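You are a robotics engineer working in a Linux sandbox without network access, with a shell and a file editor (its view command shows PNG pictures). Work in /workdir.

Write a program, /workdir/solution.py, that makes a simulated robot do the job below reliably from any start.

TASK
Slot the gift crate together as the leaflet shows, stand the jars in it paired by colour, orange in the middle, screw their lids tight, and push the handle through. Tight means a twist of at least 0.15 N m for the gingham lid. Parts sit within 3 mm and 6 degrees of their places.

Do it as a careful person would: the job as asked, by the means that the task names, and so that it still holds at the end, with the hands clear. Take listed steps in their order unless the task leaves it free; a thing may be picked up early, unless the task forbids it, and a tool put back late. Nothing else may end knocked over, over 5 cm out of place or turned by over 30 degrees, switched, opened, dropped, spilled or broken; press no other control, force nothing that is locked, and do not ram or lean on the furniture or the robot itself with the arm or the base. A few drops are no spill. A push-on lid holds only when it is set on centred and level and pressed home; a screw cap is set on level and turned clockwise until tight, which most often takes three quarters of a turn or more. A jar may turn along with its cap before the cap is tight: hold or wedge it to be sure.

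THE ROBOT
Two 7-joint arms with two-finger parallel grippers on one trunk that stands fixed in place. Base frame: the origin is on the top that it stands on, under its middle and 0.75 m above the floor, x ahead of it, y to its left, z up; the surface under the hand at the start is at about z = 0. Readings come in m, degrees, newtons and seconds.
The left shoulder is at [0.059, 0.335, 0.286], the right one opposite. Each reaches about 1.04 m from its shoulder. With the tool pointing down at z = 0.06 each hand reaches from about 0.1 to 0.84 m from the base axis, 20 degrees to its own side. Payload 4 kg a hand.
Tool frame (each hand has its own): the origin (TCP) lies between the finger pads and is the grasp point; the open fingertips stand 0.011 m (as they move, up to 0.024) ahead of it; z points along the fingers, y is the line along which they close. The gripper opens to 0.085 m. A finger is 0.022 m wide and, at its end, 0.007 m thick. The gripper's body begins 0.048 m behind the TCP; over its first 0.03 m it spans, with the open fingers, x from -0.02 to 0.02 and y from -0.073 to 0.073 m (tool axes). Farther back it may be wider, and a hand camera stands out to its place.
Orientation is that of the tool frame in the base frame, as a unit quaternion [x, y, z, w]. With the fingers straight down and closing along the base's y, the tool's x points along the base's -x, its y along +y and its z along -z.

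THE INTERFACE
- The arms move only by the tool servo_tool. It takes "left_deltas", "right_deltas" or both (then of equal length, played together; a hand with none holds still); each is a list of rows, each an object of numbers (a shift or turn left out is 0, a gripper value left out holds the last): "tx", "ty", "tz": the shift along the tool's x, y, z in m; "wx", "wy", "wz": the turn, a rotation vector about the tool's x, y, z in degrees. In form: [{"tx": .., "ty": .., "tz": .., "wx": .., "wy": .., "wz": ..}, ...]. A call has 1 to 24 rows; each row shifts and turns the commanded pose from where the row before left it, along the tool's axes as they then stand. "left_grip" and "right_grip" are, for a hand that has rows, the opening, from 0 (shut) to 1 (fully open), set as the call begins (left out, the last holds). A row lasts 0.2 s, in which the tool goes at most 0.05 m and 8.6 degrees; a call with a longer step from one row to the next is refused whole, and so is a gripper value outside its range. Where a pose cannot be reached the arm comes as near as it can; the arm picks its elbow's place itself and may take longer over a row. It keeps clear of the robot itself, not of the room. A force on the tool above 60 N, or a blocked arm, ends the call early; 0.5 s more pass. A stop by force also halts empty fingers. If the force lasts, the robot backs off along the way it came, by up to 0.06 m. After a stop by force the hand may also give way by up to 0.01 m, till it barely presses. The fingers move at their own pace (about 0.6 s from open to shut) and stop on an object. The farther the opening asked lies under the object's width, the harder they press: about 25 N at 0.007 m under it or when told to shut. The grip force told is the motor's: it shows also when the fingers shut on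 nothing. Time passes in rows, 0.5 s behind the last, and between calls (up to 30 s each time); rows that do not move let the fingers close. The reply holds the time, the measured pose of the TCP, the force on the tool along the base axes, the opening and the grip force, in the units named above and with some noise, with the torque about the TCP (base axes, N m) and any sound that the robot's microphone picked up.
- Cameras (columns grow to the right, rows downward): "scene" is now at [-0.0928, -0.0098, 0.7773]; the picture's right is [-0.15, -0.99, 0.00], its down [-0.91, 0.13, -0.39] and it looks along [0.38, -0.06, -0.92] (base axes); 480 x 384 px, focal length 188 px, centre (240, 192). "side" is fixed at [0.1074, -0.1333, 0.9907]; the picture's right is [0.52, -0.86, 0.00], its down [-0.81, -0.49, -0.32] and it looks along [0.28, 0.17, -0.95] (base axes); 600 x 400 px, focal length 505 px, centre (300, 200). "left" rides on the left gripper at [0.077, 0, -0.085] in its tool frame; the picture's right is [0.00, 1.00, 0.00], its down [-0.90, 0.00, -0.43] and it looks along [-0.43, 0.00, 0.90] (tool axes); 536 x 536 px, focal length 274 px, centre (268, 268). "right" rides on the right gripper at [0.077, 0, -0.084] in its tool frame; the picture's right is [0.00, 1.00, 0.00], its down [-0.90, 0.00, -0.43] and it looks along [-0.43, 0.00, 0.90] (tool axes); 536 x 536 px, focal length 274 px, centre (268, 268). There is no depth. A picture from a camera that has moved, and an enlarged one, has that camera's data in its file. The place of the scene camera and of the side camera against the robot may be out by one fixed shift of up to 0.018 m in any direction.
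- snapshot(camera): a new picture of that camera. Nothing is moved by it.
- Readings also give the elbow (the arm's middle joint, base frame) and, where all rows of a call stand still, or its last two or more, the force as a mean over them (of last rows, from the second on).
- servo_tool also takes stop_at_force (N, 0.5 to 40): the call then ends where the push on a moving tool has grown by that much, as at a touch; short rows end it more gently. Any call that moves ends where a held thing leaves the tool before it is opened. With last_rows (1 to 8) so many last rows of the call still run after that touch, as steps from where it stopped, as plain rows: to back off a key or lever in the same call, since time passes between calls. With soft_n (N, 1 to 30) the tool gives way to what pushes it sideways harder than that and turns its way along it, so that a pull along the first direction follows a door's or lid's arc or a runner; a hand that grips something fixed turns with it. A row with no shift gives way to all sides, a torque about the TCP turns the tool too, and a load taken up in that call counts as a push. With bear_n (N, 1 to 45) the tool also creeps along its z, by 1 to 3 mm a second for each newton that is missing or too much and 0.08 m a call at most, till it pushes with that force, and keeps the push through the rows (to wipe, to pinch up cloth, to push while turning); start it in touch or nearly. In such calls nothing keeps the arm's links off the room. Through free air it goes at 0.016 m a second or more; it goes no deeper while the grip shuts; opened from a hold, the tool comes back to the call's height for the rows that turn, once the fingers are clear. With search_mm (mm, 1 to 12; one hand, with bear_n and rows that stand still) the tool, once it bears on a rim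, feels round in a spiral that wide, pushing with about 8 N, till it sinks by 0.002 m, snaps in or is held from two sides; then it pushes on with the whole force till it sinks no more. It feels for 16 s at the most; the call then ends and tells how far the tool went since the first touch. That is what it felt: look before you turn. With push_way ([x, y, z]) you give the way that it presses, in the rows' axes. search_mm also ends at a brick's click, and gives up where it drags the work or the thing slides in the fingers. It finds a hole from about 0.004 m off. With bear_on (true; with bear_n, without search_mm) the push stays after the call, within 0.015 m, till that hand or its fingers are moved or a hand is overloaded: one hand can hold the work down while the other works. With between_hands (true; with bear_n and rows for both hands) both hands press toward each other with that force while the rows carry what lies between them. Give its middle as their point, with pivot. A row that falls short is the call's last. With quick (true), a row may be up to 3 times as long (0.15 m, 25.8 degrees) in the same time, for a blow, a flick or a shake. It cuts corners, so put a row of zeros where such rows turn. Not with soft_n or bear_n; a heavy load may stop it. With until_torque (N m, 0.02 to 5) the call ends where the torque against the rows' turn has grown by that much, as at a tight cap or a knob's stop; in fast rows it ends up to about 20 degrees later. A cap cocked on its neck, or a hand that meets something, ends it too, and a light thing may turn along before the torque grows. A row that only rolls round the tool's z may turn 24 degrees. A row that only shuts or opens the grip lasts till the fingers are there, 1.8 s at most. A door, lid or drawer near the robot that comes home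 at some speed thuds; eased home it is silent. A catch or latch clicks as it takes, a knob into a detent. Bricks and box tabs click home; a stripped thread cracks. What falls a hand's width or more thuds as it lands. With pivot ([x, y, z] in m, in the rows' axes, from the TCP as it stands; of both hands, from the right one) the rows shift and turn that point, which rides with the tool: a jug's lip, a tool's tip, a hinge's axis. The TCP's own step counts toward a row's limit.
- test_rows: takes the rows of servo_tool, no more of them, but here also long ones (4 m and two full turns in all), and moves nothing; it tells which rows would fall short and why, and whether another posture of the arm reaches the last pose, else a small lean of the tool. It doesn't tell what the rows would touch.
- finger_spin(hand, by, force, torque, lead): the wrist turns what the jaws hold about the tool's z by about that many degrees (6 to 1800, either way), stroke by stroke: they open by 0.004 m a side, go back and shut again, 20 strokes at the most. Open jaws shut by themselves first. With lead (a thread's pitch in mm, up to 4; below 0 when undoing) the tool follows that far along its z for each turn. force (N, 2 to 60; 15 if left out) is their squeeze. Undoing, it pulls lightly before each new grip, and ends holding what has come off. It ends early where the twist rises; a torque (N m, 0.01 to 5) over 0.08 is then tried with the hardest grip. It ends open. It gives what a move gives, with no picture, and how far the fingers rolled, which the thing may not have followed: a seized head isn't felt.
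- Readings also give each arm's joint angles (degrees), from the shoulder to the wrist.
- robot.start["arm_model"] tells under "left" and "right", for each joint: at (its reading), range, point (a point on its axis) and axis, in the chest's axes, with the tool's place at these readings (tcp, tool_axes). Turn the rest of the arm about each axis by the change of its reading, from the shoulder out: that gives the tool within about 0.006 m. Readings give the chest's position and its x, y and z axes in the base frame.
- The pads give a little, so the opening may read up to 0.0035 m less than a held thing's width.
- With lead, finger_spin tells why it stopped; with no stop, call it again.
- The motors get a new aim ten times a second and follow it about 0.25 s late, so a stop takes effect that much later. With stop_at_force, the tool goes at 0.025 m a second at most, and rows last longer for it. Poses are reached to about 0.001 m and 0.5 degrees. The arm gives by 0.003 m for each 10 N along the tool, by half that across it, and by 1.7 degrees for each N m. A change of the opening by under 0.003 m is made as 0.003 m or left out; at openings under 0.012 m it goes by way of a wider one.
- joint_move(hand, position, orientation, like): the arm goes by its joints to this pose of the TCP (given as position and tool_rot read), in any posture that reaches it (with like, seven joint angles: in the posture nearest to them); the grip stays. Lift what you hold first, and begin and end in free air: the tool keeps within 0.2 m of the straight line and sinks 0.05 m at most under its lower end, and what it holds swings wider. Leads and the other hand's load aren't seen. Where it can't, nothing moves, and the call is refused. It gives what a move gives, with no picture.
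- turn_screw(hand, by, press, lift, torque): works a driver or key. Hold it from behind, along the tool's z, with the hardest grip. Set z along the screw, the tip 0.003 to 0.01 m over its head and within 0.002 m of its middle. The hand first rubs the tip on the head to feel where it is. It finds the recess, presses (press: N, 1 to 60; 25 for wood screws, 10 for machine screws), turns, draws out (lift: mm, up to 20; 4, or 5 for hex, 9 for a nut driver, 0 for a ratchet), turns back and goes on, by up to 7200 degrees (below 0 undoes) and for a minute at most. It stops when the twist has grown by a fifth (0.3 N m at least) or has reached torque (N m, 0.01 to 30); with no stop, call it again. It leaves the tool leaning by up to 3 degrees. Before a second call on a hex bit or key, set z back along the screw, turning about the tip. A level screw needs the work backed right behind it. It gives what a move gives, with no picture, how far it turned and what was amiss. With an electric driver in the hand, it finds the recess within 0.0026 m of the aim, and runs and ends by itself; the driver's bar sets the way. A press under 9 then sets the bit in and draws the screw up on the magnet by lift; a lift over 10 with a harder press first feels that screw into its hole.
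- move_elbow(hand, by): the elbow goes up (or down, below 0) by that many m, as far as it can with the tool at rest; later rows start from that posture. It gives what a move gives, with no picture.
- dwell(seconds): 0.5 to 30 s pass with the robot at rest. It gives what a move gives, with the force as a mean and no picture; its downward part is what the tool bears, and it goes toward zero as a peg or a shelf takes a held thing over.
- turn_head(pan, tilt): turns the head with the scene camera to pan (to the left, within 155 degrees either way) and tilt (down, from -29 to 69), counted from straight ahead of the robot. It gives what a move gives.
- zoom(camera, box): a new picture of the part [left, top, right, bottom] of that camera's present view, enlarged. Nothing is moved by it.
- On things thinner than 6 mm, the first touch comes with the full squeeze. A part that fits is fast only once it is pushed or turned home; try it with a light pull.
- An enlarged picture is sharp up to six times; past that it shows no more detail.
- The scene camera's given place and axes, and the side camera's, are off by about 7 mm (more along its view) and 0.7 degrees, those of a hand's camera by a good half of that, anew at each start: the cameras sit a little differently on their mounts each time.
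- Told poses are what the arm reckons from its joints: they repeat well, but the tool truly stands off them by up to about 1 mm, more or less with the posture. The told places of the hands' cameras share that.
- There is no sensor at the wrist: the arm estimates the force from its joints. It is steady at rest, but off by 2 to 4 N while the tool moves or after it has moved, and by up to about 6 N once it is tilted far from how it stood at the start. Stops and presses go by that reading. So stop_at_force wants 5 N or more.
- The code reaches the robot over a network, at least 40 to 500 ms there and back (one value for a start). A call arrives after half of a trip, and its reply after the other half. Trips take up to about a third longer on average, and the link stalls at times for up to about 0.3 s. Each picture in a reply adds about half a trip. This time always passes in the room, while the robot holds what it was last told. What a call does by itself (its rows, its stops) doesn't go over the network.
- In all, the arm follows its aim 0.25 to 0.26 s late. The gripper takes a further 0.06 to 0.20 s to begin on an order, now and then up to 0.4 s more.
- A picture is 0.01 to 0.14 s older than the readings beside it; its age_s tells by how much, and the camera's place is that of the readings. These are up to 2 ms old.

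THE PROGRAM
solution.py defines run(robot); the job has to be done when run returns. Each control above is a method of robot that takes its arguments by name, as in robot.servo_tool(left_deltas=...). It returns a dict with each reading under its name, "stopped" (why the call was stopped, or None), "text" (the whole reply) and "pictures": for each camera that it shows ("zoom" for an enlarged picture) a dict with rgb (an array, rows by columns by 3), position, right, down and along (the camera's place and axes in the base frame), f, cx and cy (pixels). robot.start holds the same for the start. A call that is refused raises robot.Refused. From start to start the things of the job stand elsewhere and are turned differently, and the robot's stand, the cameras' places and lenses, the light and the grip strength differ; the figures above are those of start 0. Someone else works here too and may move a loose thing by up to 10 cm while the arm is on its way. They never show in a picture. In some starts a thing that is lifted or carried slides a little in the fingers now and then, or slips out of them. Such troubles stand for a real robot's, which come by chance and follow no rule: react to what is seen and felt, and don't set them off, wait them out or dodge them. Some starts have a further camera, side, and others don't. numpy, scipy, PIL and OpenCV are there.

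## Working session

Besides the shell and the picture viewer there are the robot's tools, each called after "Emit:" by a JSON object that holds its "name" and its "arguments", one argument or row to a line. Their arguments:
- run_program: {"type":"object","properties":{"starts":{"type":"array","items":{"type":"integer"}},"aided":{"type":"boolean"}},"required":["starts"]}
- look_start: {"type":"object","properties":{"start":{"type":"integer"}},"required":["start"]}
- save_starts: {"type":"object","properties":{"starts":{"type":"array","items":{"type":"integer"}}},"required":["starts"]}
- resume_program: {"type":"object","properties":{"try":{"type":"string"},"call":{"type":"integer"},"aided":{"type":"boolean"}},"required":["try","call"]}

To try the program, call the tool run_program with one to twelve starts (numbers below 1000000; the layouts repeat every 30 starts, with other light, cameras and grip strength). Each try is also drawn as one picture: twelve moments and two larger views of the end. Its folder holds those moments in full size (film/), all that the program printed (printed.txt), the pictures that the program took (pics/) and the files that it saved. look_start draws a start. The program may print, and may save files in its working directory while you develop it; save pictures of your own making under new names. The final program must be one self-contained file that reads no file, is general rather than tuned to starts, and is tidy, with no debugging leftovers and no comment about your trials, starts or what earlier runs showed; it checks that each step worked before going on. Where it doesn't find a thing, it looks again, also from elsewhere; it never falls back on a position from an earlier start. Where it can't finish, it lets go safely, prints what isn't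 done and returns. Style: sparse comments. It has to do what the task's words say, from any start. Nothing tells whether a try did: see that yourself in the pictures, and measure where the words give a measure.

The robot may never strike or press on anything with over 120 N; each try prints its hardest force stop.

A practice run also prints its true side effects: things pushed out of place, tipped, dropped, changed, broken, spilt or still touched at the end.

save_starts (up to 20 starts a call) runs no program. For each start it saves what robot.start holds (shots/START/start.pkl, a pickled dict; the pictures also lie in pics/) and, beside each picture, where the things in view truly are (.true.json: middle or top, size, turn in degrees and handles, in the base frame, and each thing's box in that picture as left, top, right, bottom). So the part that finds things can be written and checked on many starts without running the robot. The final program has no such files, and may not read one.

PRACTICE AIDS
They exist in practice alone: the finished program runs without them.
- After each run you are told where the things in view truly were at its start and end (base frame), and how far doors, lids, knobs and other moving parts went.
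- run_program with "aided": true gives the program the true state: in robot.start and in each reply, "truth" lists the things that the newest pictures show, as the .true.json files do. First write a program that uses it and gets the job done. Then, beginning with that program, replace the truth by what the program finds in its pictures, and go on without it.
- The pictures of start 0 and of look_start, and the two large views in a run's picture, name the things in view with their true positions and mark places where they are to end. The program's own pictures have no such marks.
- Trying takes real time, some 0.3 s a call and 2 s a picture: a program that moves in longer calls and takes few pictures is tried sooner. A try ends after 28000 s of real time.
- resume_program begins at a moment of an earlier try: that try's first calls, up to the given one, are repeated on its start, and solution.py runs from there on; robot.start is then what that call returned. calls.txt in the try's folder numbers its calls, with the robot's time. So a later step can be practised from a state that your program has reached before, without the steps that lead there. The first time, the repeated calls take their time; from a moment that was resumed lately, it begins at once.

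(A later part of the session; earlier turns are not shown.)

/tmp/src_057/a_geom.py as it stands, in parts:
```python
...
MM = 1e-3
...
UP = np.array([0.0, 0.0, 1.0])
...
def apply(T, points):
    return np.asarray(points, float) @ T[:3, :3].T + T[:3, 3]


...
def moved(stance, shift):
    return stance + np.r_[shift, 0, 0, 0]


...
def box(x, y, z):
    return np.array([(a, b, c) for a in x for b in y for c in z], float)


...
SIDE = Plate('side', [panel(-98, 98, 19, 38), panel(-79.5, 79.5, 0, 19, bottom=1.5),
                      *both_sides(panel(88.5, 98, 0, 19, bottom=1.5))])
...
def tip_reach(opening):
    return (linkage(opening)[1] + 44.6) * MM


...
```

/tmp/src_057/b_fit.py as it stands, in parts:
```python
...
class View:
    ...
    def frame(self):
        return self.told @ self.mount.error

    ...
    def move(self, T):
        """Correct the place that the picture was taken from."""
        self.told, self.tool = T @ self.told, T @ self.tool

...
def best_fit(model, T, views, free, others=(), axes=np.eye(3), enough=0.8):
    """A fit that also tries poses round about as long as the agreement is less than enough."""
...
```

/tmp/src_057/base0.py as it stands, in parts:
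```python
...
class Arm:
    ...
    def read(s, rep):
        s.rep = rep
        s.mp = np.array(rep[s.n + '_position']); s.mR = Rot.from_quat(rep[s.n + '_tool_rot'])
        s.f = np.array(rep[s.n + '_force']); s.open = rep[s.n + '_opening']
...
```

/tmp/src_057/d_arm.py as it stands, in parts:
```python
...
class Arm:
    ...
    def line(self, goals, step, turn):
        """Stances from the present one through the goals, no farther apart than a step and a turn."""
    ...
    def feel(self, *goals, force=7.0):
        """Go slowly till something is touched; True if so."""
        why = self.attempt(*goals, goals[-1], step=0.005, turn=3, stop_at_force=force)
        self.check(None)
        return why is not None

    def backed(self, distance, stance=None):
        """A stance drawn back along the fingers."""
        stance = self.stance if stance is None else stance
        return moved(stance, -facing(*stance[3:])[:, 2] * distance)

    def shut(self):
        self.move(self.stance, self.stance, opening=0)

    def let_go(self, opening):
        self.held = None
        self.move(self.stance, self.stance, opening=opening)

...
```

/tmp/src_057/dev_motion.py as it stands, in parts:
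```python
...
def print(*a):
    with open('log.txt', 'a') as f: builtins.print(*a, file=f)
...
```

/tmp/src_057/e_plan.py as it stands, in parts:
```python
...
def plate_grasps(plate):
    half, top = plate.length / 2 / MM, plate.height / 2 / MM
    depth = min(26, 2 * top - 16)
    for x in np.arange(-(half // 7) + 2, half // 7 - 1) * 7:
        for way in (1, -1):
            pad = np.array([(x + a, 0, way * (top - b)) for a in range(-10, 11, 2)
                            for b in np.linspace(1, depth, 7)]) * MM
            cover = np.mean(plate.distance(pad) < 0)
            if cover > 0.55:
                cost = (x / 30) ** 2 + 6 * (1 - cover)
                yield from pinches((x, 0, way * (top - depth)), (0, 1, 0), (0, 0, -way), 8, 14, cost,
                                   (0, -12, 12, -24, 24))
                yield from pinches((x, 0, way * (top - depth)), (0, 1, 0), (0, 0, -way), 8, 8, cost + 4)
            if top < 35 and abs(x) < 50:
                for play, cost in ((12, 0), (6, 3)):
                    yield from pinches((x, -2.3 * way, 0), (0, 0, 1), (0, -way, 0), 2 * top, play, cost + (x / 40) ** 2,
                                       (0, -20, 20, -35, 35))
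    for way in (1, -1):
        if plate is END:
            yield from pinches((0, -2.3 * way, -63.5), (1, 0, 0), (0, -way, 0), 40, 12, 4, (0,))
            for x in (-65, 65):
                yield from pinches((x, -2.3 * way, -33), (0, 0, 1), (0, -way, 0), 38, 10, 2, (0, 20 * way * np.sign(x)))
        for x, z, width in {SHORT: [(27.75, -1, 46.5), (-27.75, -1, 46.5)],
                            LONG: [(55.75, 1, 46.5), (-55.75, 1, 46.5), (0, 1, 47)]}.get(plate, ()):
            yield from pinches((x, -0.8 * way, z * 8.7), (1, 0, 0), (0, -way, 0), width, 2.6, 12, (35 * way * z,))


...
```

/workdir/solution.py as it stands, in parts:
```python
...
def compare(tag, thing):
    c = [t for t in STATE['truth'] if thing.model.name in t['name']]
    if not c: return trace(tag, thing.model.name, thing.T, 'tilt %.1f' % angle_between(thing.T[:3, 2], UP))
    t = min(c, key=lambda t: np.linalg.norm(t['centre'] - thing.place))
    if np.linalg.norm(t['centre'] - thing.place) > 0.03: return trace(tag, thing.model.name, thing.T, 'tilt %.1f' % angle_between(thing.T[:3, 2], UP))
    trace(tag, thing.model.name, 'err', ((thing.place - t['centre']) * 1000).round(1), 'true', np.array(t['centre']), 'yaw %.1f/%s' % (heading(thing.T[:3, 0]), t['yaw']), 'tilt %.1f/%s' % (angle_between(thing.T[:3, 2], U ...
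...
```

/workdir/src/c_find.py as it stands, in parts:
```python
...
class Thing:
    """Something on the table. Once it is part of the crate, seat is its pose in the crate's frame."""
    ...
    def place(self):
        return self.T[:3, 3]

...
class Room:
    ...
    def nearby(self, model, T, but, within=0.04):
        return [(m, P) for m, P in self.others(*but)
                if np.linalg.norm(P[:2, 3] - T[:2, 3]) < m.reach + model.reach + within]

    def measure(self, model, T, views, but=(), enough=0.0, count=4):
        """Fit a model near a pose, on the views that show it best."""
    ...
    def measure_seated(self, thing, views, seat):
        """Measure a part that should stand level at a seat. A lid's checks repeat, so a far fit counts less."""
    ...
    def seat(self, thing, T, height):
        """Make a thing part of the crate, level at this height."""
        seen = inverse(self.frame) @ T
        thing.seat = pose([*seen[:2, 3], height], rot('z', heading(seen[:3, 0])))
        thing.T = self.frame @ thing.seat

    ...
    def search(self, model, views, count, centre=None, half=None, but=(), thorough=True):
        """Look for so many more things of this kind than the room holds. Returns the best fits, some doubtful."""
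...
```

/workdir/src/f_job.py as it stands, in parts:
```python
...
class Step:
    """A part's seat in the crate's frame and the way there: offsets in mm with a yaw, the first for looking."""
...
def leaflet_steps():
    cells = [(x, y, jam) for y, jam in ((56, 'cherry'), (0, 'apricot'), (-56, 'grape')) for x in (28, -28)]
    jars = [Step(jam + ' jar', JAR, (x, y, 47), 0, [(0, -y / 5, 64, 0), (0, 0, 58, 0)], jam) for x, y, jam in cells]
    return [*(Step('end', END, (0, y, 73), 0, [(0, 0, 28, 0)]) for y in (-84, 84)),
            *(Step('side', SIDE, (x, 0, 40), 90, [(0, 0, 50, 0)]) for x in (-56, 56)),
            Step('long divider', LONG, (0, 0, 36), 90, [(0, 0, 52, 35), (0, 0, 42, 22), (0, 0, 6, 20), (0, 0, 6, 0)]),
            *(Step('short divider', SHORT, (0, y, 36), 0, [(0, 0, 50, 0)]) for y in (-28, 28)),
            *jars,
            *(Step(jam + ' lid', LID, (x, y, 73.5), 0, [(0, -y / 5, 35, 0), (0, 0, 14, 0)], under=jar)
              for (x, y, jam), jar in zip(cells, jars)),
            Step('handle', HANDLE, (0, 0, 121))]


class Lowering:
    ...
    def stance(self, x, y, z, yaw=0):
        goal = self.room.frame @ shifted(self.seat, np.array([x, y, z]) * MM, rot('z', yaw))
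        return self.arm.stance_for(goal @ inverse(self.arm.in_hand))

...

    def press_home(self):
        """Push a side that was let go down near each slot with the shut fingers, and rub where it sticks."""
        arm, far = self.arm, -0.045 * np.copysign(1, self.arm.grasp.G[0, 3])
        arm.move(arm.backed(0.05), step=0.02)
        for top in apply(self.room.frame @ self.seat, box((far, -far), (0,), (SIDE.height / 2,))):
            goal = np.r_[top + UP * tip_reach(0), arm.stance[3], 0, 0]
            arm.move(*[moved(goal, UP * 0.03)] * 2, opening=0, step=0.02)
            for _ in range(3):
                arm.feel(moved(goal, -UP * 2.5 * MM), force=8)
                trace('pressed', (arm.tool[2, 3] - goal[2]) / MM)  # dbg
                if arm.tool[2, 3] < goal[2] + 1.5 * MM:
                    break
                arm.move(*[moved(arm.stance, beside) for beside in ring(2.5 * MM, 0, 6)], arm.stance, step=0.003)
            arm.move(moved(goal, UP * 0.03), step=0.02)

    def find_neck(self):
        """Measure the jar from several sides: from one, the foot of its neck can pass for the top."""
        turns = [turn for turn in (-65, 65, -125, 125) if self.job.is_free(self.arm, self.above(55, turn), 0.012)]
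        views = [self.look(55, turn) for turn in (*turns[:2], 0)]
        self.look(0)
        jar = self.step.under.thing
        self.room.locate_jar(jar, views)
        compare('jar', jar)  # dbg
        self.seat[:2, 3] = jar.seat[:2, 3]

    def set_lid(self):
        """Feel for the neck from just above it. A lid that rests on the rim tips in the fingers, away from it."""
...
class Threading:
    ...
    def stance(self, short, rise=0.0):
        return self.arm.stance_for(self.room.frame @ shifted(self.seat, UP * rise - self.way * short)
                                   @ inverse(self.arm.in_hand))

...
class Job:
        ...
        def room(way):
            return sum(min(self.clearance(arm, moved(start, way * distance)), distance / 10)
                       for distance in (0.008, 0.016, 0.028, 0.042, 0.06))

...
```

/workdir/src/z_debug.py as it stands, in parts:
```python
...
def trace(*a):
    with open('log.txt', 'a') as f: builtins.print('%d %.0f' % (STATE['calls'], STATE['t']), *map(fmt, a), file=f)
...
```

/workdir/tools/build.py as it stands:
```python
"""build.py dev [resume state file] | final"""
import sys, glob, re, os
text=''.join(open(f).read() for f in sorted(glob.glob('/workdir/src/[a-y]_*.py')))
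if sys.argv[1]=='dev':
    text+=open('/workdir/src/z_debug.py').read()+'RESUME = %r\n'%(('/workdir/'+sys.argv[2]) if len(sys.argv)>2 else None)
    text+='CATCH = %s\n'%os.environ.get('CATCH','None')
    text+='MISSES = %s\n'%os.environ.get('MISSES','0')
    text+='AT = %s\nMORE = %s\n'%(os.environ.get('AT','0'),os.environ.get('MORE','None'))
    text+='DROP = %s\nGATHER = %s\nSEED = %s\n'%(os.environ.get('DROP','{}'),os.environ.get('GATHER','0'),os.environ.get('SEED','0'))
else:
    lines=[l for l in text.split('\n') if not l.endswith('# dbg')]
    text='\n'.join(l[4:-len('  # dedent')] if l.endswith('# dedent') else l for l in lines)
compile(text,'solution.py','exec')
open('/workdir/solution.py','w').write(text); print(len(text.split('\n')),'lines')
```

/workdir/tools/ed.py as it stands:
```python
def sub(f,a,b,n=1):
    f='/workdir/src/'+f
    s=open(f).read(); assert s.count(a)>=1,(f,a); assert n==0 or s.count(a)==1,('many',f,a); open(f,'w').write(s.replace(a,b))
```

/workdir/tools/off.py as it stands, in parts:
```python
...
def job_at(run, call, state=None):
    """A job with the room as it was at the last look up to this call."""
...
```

View /workdir/v/m.png

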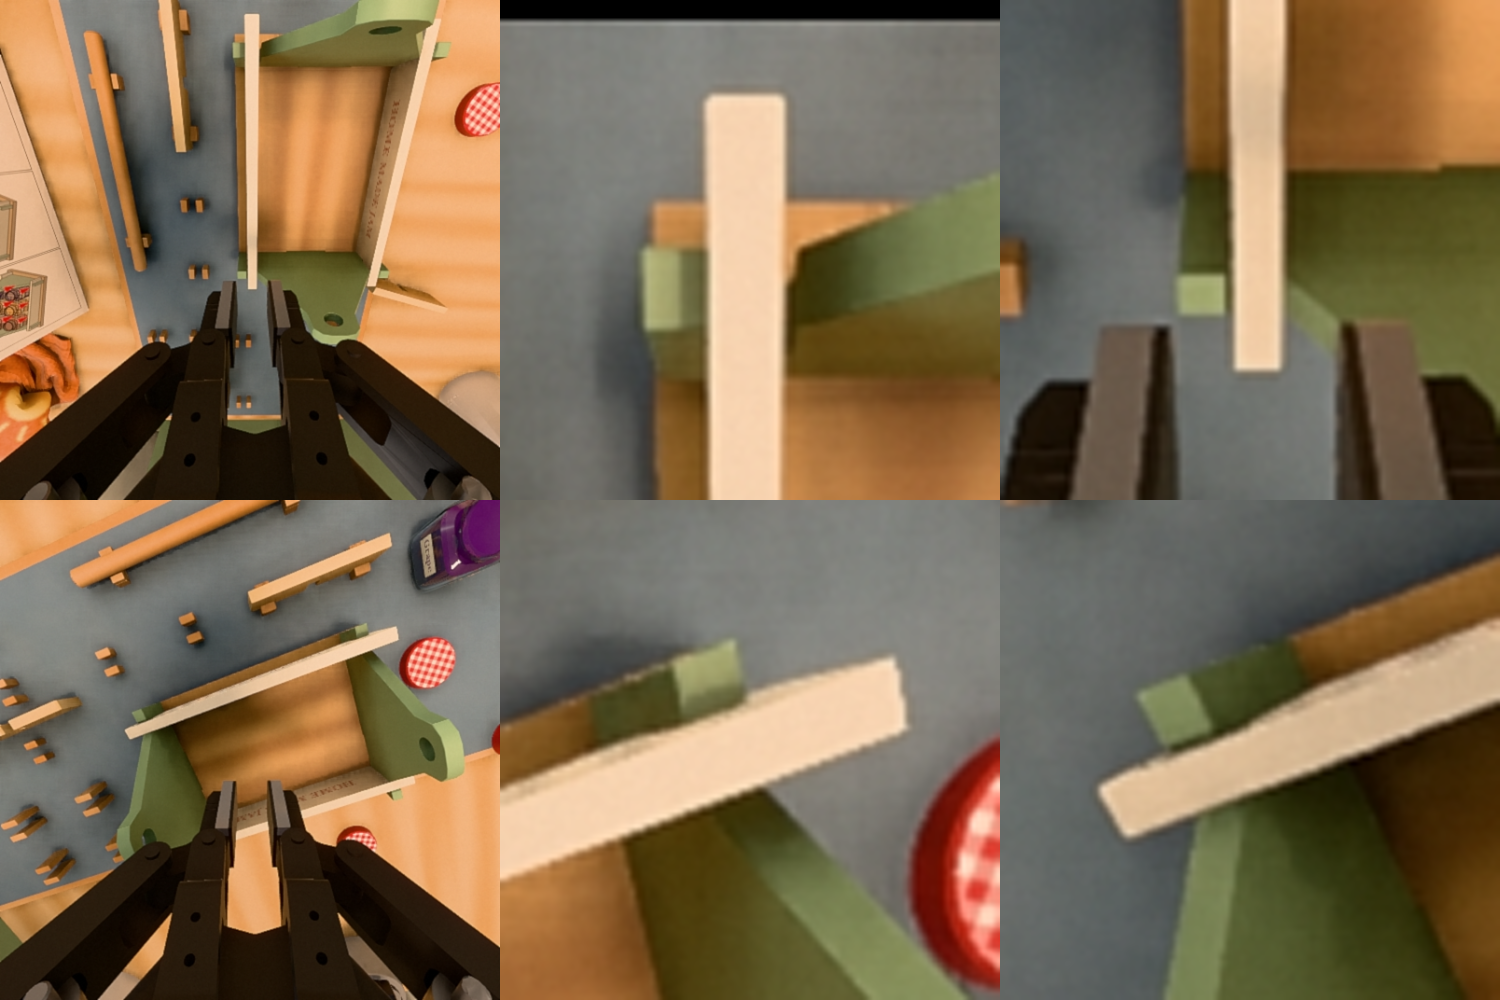

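```bash
cd /workdir && python3 - <<'EOF'
import glob,re,collections
H=collections.defaultdict(list)
for f in sorted(glob.glob('runs/03[7-9]_*/log.txt')+glob.glob('runs/04[01]_*/log.txt')+glob.glob('runs/050*/log.txt')):
    for l in open(f):
        m=re.search(r'placed ([\d.]+) (end|side|long|short)',l)
        if m: H[m.group(2)].append(float(m.group(1)))
for k,v in H.items(): print(k,len(v),sorted(v)[:10])
EOF
cat > tools/e1.py <<'EOF'
from ed import sub
s=open('/workdir/src/f_job.py').read()
a=s.index('    def press_home(self):'); b=s.index('    def find_neck(self):')
sub('f_job.py',s[a:b],'''    def press_home(self):
        """Push a side that was let go down near each slot. Where it sticks, grip it there and bring it in line."""
        arm, far = self.arm, np.copysign(0.045, -self.arm.grasp.G[0, 3])
        nudges = np.array([(0.7, 0, 0), (2, 0, 0), (0.7, 1.8, 0), (0.7, -1.8, 0), (-1.5, 0, 0)]) * MM
        arm.move(arm.backed(0.05), step=0.02)
        for top in apply(self.room.frame @ self.seat, box((far, -far), (0,), (SIDE.height / 2,))):
            home = np.r_[top + UP * tip_reach(0), arm.stance[3], 0, 0]
            above = moved(home, UP * 0.03)
            for nudge in nudges * -np.sign(self.seat[0, 3]) @ self.room.frame[:3, :3].T:
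                arm.move(above, above, opening=0, step=0.02)
                arm.feel(moved(home, -UP * 2.5 * MM), force=8)
                high = arm.tool[2, 3] - home[2]
                trace('pressed', high / MM)  # dbg
                arm.move(above, step=0.02)
                if high < 2 * MM:
                    break
                astride = moved(home, UP * (high - 0.014))
                arm.move(above, above, opening=0.022)
                arm.feel(astride)
                arm.shut()
                arm.feel(moved(astride, nudge), moved(home, nudge - UP * 0.016), force=10)
                trace('regripped', (arm.tool[2, 3] - home[2] + 0.014) / MM)  # dbg
                arm.let_go(0.016)
                arm.move(above, step=0.02)

''')
sub('f_job.py','''            *(Step('side', SIDE, (x, 0, 40), 90, [(0, 0, 50, 0)]) for x in (-56, 56)),
''','''            *(Step('side', SIDE, (x, 0, 40), 90, [(0, 0, 50, 0), (-x / 80, 0, 40, 0), (-x / 80, 0, 15, 0)])
              for x in (-56, 56)),
''')
EOF
cd tools && python3 e1.py && cd .. && CATCH='(0.8,1.6,0.6)' MORE=0 python3 tools/build.py dev runs/058_start173/state3.pkl; sed -n '/    def measure_seated/,/^$/p' src/c_find.py
```

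```text
end 102 [0.68, 0.76, 0.76, 0.76, 0.77, 0.77, 0.78, 0.78, 0.8, 0.8]
side 98 [0.74, 0.78, 0.79, 0.79, 0.8, 0.81, 0.83, 0.84, 0.84, 0.85]
long 48 [0.71, 0.71, 0.74, 0.76, 0.79, 0.8, 0.8, 0.8, 0.83, 0.83]
short 96 [0.63, 0.66, 0.67, 0.72, 0.72, 0.72, 0.74, 0.75, 0.75, 0.76]
3007 lines
    def measure_seated(self, thing, views, seat):
        """Measure a part that should stand level at a seat. A lid's checks repeat, so a far fit counts less."""
        if thing.model is LID:
            T = pose([*(self.frame @ seat)[:2, 3], thing.place[2]], thing.T[:3, :3])
            near = self.nearby(LID, thing.T, [thing])
            fits = [fit_checks(shifted(T, beside), views, (2, 2, 2.5, 6, 6, 3), near, turns=[0])
                    for beside in [0, *ring(3 * MM, 0, 6)]]
            return Thing(LID, *max(fits, key=lambda found: found[1] + agreement(LID, found[0], views, near) / 2
                                   - 60 * max(np.linalg.norm((found[0] - T)[:2, 3]) - 2.5 * MM, 0)))
        level = shifted(thing.T, 0, swing(thing.T[:3, 2], UP))
        level[2, 3] = self.frame[2, 3] + {END: 73, SIDE: 40, JAR: 47}.get(thing.model, 36) * MM
        return Thing(thing.model, *best_fit(thing.model, level, views, (2, 2, 0, 0, 0, 4),
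                                            self.nearby(thing.model, level, [thing]), enough=0.7))
```

Emit:
{"name": "resume_program", "arguments": {
  "try": "058_start173",
  "call": 140
}}

```text
start 173: the program ran to its end; ended at 352 s after 54 calls; force stops 0; side effects: none; picture: runs/063_start173/film.png
truly, at the start (base frame, m): crate end middle [0.348, 0.22, 0.072], turned -90.0 degrees; crate side middle [0.515, 0.27, 0.028], turned -90.0 degrees; short divider middle [0.224, 0.134, 0.021], turned 159.0 degrees; crate end middle [0.292, 0.22, 0.072], turned -90.0 degrees; crate side middle [0.463, 0.27, 0.028], turned -90.0 degrees; short divider middle [0.455, -0.07, 0.024], turned -90.0 degrees; long divider middle [0.434, 0.232, 0.024], turned -88.0 degrees; little cherry jam jar middle [0.513, -0.17, 0.035], turned -90.0 degrees; little cherry jam jar middle [0.437, -0.25, 0.035], turned -90.0 degrees; little apricot jam jar middle [0.513, -0.25, 0.035], turned -90.0 degrees; little apricot jam jar middle [0.437, -0.33, 0.035], turned -90.0 degrees; little grape jam jar middle [0.513, -0.33, 0.035], turned -90.0 degrees; little grape jam jar middle [0.437, -0.17, 0.035], turned -90.0 degrees; crate handle middle [0.515, 0.0, 0.023], turned 0.0 degrees; gingham lid middle [0.36, -0.148, 0.015], turned 148.0 degrees; gingham lid middle [0.191, -0.05, 0.006], turned -26.0 degrees
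truly, at the end (base frame, m): crate end middle [0.339, -0.084, 0.073], turned 1.0 degrees; crate side middle [0.283, 0.0, 0.04], turned -90.0 degrees; short divider middle [0.224, 0.134, 0.021], turned 159.0 degrees; crate end middle [0.339, 0.084, 0.073], turned -179.0 degrees; crate side middle [0.395, 0.001, 0.04], turned -90.0 degrees; short divider middle [0.455, -0.07, 0.024], turned -90.0 degrees; long divider middle [0.434, 0.232, 0.024], turned -88.0 degrees; little cherry jam jar middle [0.513, -0.17, 0.035], turned -90.0 degrees; little cherry jam jar middle [0.437, -0.25, 0.035], turned -90.0 degrees; little apricot jam jar middle [0.513, -0.25, 0.035], turned -90.0 degrees; little apricot jam jar middle [0.437, -0.33, 0.035], turned -90.0 degrees; little grape jam jar middle [0.513, -0.33, 0.035], turned -90.0 degrees; little grape jam jar middle [0.437, -0.17, 0.035], turned -90.0 degrees; crate handle middle [0.515, 0.0, 0.023], turned 0.0 degrees; gingham lid middle [0.36, -0.148, 0.015], turned 148.0 degrees; gingham lid middle [0.191, -0.05, 0.006], turned -26.0 degrees
Stopped: enough
Not done: long divider, short divider, short divider, cherry jar, cherry jar, apricot jar, apricot jar, grape jar, grape jar, cherry lid, cherry lid, apricot lid, apricot lid, grape lid, grape lid, handle
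```

```bash
cd /workdir; sed -n '/CATCH/,$p' $(ls -d runs/* | tail -1)/log.txt | cut -c1-120 | grep -v "vantage"
```

```text
160 298 CATCH (0.8 1.6 0.6)
162 302   .. stopped in row 12 (left hand): the force on the tool changed by as much as was asked; the commanded   
162 302 lowered 4.189
162 302 lowered side [397.6   3.4  44.1] y90.85 tilt 0.2
166 309   .. stopped in row 6 (left hand): the force on the tool changed by as much as was asked; the commanded p  
166 309 pressed 15.48
171 316   .. stopped in row 4 (left hand): the force on the tool changed by as much as was asked; the commanded p  
171 316 regripped 15.18
175 321   .. stopped in row 5 (left hand): the force on the tool changed by as much as was asked; the commanded p  
175 321 pressed 15.78
180 328 regripped 0.2837
184 335 pressed -0.3163
187 340 pressed -0.679
191 343 crate 0.8392 [339.4   1.1   0.5] y0.51
193 346 crate 0.8769 [339.7   0.7   0.8] y0.22
193 346 placed 0.81 side [395.    2.1  40. ] y90.14 tilt 0.0
194 352 === end real 61 cpu 7 MB 155
```

```bash
cd /workdir && cat > tools/e1.py <<'EOF'
from ed import sub
sub('f_job.py','''[(0.7, 0, 0), (2, 0, 0), (0.7, 1.8, 0), (0.7, -1.8, 0), (-1.5, 0, 0)]''','''[(2, 0, 0), (2, 1.8, 0), (2, -1.8, 0), (4, 0, 0), (-1.5, 0, 0)]''')
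sub('c_find.py','''        return Thing(thing.model, *best_fit(thing.model, level, views, (2, 2, 0, 0, 0, 4),
                                            self.nearby(thing.model, level, [thing]), enough=0.7))
''','''        seated = Thing(thing.model, *best_fit(thing.model, level, views, (2, 2, 0, 0, 0, 4),
                                              self.nearby(thing.model, level, [thing]), enough=0.7))
        free = self.measure(SIDE, level, views, [thing], 0.72) if thing.model is SIDE and seated.score < 0.72 else None
        return free if free and free.score > seated.score + 0.1 else seated
''')
sub('e_plan.py','''                cost = (x / 30) ** 2 + 6 * (1 - cover)
''','''                cost = (x / (20 if plate is SIDE else 30)) ** 2 + 6 * (1 - cover)
''')
EOF
cd tools && python3 e1.py && cd .. && CATCH='(-1.3,1.0,0.8)' MORE=1 python3 tools/build.py dev runs/058_start173/state2.pkl; cat > /tmp/t.py <<'EOF'
import sys; sys.path.insert(0,'/workdir/tools')
from off import *
job,vs=job_at('runs/061_start173',185,'runs/058_start173/state3.pkl')
r=job.room
side=max((t for t in r.things if t.model is SIDE),key=lambda t:t.place[0])
m=r.measure_seated(side,vs[-2:],job.steps[3].seat); print(m.score,m.T.round(4))
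EOF
python3 /tmp/t.py
```

```text
3009 lines
0.8083746759135199 [[-0.0104 -0.9998 -0.0192  0.3975]
 [ 0.9951 -0.0123  0.0978  0.0053]
 [-0.098  -0.0181  0.995   0.0458]
 [ 0.      0.      0.      1.    ]]
```

Emit:
{"name": "resume_program", "arguments": {
  "try": "058_start173",
  "call": 112
}}

```text
start 173: the program ran to its end; ended at 316 s after 57 calls; force stops 0; side effects: none; picture: runs/064_start173/film.png
truly, at the start (base frame, m): crate end middle [0.348, 0.22, 0.072], turned -90.0 degrees; crate side middle [0.515, 0.27, 0.028], turned -90.0 degrees; short divider middle [0.224, 0.134, 0.021], turned 159.0 degrees; crate end middle [0.292, 0.22, 0.072], turned -90.0 degrees; crate side middle [0.463, 0.27, 0.028], turned -90.0 degrees; short divider middle [0.455, -0.07, 0.024], turned -90.0 degrees; long divider middle [0.434, 0.232, 0.024], turned -88.0 degrees; little cherry jam jar middle [0.513, -0.17, 0.035], turned -90.0 degrees; little cherry jam jar middle [0.437, -0.25, 0.035], turned -90.0 degrees; little apricot jam jar middle [0.513, -0.25, 0.035], turned -90.0 degrees; little apricot jam jar middle [0.437, -0.33, 0.035], turned -90.0 degrees; little grape jam jar middle [0.513, -0.33, 0.035], turned -90.0 degrees; little grape jam jar middle [0.437, -0.17, 0.035], turned -90.0 degrees; crate handle middle [0.515, 0.0, 0.023], turned 0.0 degrees; gingham lid middle [0.36, -0.148, 0.015], turned 148.0 degrees; gingham lid middle [0.191, -0.05, 0.006], turned -26.0 degrees
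truly, at the end (base frame, m): crate end middle [0.34, -0.084, 0.073], turned 0.0 degrees; crate side middle [0.283, 0.001, 0.04], turned -90.0 degrees; short divider middle [0.224, 0.134, 0.021], turned 159.0 degrees; crate end middle [0.339, 0.084, 0.073], turned 180.0 degrees; crate side middle [0.396, 0.0, 0.04], turned -90.0 degrees; short divider middle [0.455, -0.07, 0.024], turned -90.0 degrees; long divider middle [0.434, 0.232, 0.024], turned -88.0 degrees; little cherry jam jar middle [0.513, -0.17, 0.035], turned -90.0 degrees; little cherry jam jar middle [0.437, -0.25, 0.035], turned -90.0 degrees; little apricot jam jar middle [0.513, -0.25, 0.035], turned -90.0 degrees; little apricot jam jar middle [0.437, -0.33, 0.035], turned -90.0 degrees; little grape jam jar middle [0.513, -0.33, 0.035], turned -90.0 degrees; little grape jam jar middle [0.437, -0.17, 0.035], turned -90.0 degrees; crate handle middle [0.515, 0.0, 0.023], turned 0.0 degrees; gingham lid middle [0.36, -0.148, 0.015], turned 148.0 degrees; gingham lid middle [0.191, -0.05, 0.006], turned -26.0 degrees
Stopped: enough
Not done: long divider, short divider, short divider, cherry jar, cherry jar, apricot jar, apricot jar, grape jar, grape jar, cherry lid, cherry lid, apricot lid, apricot lid, grape lid, grape lid, handle
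```

```bash
cd /workdir; sed -n '/CATCH/,$p' $(ls -d runs/* | tail -1)/log.txt | cut -c1-120 | grep -v "vantage\|held"
```

```text
132 250 CATCH (-1.3 1 0.8)
134 255 lowered -0.08369
134 255 lowered side [283.3   1.6  40. ] y90.67 tilt 0.1
138 258 crate 0.8238 [340.2   1.1   0.6] y0.28
140 261 crate 0.8829 [340.3   1.3   1. ] y0.48
140 261 placed 0.86 side [283.8   1.2  40. ] y90.55 tilt 0.0
140 261 === step 3 side real 133
140 261 plan direct side 6.176 left [ 0.4627  0.2843  0.0497 90.261   0.      0.    ] 0.016
143 267 seen side [462.8 270.4  28. ] y90.22 tilt 0.0
143 267 plan direct side 6.08 left [ 0.4628  0.2704  0.0497 90.2221  0.      0.    ] 0.016
146 271 seen side [462.7 270.3  28. ] y90.23 tilt 0.0
146 271 plan direct side 6.098 left [ 0.4627  0.2703  0.0497 90.2279  0.      0.    ] 0.016
150 278 grip side 0.0082 0.008
154 283 crate 0.8519 [340.1   0.9   0.8] y0.50
157 288 crate 0.8067 [338.8   1.3  -0.2] y-0.03
157 288 sighted 0.85 side [396.3   3.  119.8] y90.50 tilt 0.3
160 300 crate 0.8717 [340.2   0.7   0.8] y0.56
162 305   .. stopped in row 14 (left hand): the force on the tool changed by as much as was asked; the commanded   
162 305 lowered 0.4752
162 305 lowered side [395.8   0.6  40.4] y90.55 tilt 0.4
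166 308 crate 0.857 [339.9   0.8   0.6] y0.48
168 312 crate 0.9017 [340.2   0.5   0.9] y0.53
168 312 placed 0.89 side [396.    0.6  40. ] y90.60 tilt 0.0
169 316 === end real 173 cpu 13 MB 164
```

```bash
cd /workdir && CATCH='(0.9,1.4,0.9)' MORE=0 python3 tools/build.py dev runs/058_start173/state3.pkl
```

```text
3009 lines
```

Emit:
{"name": "resume_program", "arguments": {
  "try": "058_start173",
  "call": 140
}}

```text
start 173: the program ran to its end; ended at 362 s after 63 calls; force stops 0; side effects: none; picture: runs/065_start173/film.png
truly, at the start (base frame, m): crate end middle [0.348, 0.22, 0.072], turned -90.0 degrees; crate side middle [0.515, 0.27, 0.028], turned -90.0 degrees; short divider middle [0.224, 0.134, 0.021], turned 159.0 degrees; crate end middle [0.292, 0.22, 0.072], turned -90.0 degrees; crate side middle [0.463, 0.27, 0.028], turned -90.0 degrees; short divider middle [0.455, -0.07, 0.024], turned -90.0 degrees; long divider middle [0.434, 0.232, 0.024], turned -88.0 degrees; little cherry jam jar middle [0.513, -0.17, 0.035], turned -90.0 degrees; little cherry jam jar middle [0.437, -0.25, 0.035], turned -90.0 degrees; little apricot jam jar middle [0.513, -0.25, 0.035], turned -90.0 degrees; little apricot jam jar middle [0.437, -0.33, 0.035], turned -90.0 degrees; little grape jam jar middle [0.513, -0.33, 0.035], turned -90.0 degrees; little grape jam jar middle [0.437, -0.17, 0.035], turned -90.0 degrees; crate handle middle [0.515, 0.0, 0.023], turned 0.0 degrees; gingham lid middle [0.36, -0.148, 0.015], turned 148.0 degrees; gingham lid middle [0.191, -0.05, 0.006], turned -26.0 degrees
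truly, at the end (base frame, m): crate end middle [0.339, -0.083, 0.073], turned 2.0 degrees; crate side middle [0.282, -0.001, 0.04], turned -89.0 degrees; short divider middle [0.224, 0.134, 0.021], turned 159.0 degrees; crate end middle [0.337, 0.085, 0.073], turned -178.0 degrees; crate side middle [0.393, 0.003, 0.04], turned -89.0 degrees; short divider middle [0.455, -0.07, 0.024], turned -90.0 degrees; long divider middle [0.434, 0.232, 0.024], turned -88.0 degrees; little cherry jam jar middle [0.513, -0.17, 0.035], turned -90.0 degrees; little cherry jam jar middle [0.437, -0.25, 0.035], turned -90.0 degrees; little apricot jam jar middle [0.513, -0.25, 0.035], turned -90.0 degrees; little apricot jam jar middle [0.437, -0.33, 0.035], turned -90.0 degrees; little grape jam jar middle [0.513, -0.33, 0.035], turned -90.0 degrees; little grape jam jar middle [0.437, -0.17, 0.035], turned -90.0 degrees; crate handle middle [0.515, 0.0, 0.023], turned 0.0 degrees; gingham lid middle [0.36, -0.148, 0.015], turned 148.0 degrees; gingham lid middle [0.191, -0.05, 0.006], turned -26.0 degrees
Stopped: enough
Not done: long divider, short divider, short divider, cherry jar, cherry jar, apricot jar, apricot jar, grape jar, grape jar, cherry lid, cherry lid, apricot lid, apricot lid, grape lid, grape lid, handle
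```

```bash
cd /workdir; sed -n '/CATCH/,$p' $(ls -d runs/* | tail -1)/log.txt | cut -c1-120 | grep -v "vantage\|held"; grep -c "not gripped" runs/0{39,40}_*/printed.txt | grep -v ":0"; grep -B12 -A8 "TROUBLE the jar was not gripped" runs/058_start173/log.txt | cut -c1-170
```

```text
160 299 CATCH (0.9 1.4 0.9)
162 303   .. stopped in row 11 (left hand): the force on the tool changed by as much as was asked; the commanded   
162 303 lowered 8.705
162 303 lowered side [397.9   3.7  48.6] y91.16 tilt 0.2
166 309   .. stopped in row 6 (left hand): the force on the tool changed by as much as was asked; the commanded p  
166 309 pressed 15.62
171 316   .. stopped in row 4 (left hand): the force on the tool changed by as much as was asked; the commanded p  
171 316 regripped 15.82
175 321   .. stopped in row 5 (left hand): the force on the tool changed by as much as was asked; the commanded p  
175 321 pressed 15.22
180 328   .. stopped in row 4 (left hand): the force on the tool changed by as much as was asked; the commanded p  
180 328 regripped 15.12
184 333   .. stopped in row 6 (left hand): the force on the tool changed by as much as was asked; the commanded p  
184 333 pressed 14.42
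189 340 regripped 1.221
193 346 pressed -0.4785
196 351 pressed -0.7285
200 354 crate 0.7987 [338.2   1.5  -0.1] y1.04
202 358 crate 0.8634 [338.6   1.4   0.6] y0.92
202 358 placed 0.87 side [393.9   3.3  40. ] y90.95 tilt 0.0
203 362 === end real 76 cpu 8 MB 155
runs/039_start132/printed.txt:1
runs/039_start136/printed.txt:1
runs/039_start138/printed.txt:1
runs/039_start139/printed.txt:1
runs/039_start140/printed.txt:1
runs/040_start144/printed.txt:1
runs/040_start150/printed.txt:1
runs/040_start153/printed.txt:1
runs/040_start155/printed.txt:2
runs/040_start163/printed.txt:1
303 546 crate 0.8344 [340.4   0.3  -0.1] y0.21
305 551 lowered 0.3546
305 551 lowered jar [312.   57.4  47.3] y89.79 tilt 0.2
309 555 crate 0.8549 [340.7   0.6  -0.1] y0.23
309 555 placed 0.68 jar [312.4  57.7  47. ] y90.62 tilt 0.0
309 555 === step 9 apricot jar real 401
309 555 plan direct jar 1.595 right [  0.5133  -0.2494   0.0748 -89.6488  -0.       0.    ] 0.05
312 560 seen jar [ 513.  -249.7   35. ] y0.60 tilt 0.0
312 560 plan direct jar 1.595 right [  0.513   -0.2497   0.0748 -89.4015   0.       0.    ] 0.05
315 563 seen jar [ 513.1 -249.2   35. ] y0.01 tilt 0.0
315 563 plan direct jar 1.595 right [  0.5131  -0.2492   0.0748 -89.9922   0.       0.    ] 0.05
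319 571 grip jar 0 0.036
321 574 TROUBLE the jar was not gripped
326 580 crate 0.7788 [340.2  -0.   -0.2] y0.20
326 580 plan direct jar 1.586 right [  0.4376  -0.3288   0.0748 -89.884    0.       0.    ] 0.05
329 585 seen jar [ 437.9 -329.9   35. ] y0.09 tilt 0.0
329 585 plan direct jar 1.586 right [  0.4379  -0.3299   0.0748 -89.9125   0.      -0.    ] 0.05
332 589 seen jar [ 437.9 -329.5   35. ] y0.11 tilt 0.0
332 589 plan direct jar 1.586 right [  0.4379  -0.3295   0.0748 -89.8906   0.      -0.    ] 0.05
336 597 grip jar 0.036 0.036
338 599 skim 8 12 0.1498 0.1811
```

```bash
cd /workdir && python3 tools/build.py final && awk 'length>120' solution.py | wc -l && grep -c "dbg\|trace(\|compare(" solution.py; cp solution.py /tmp/solution_066.py && cp -r src /tmp/src_066
```

```text
2808 lines
0
1
```

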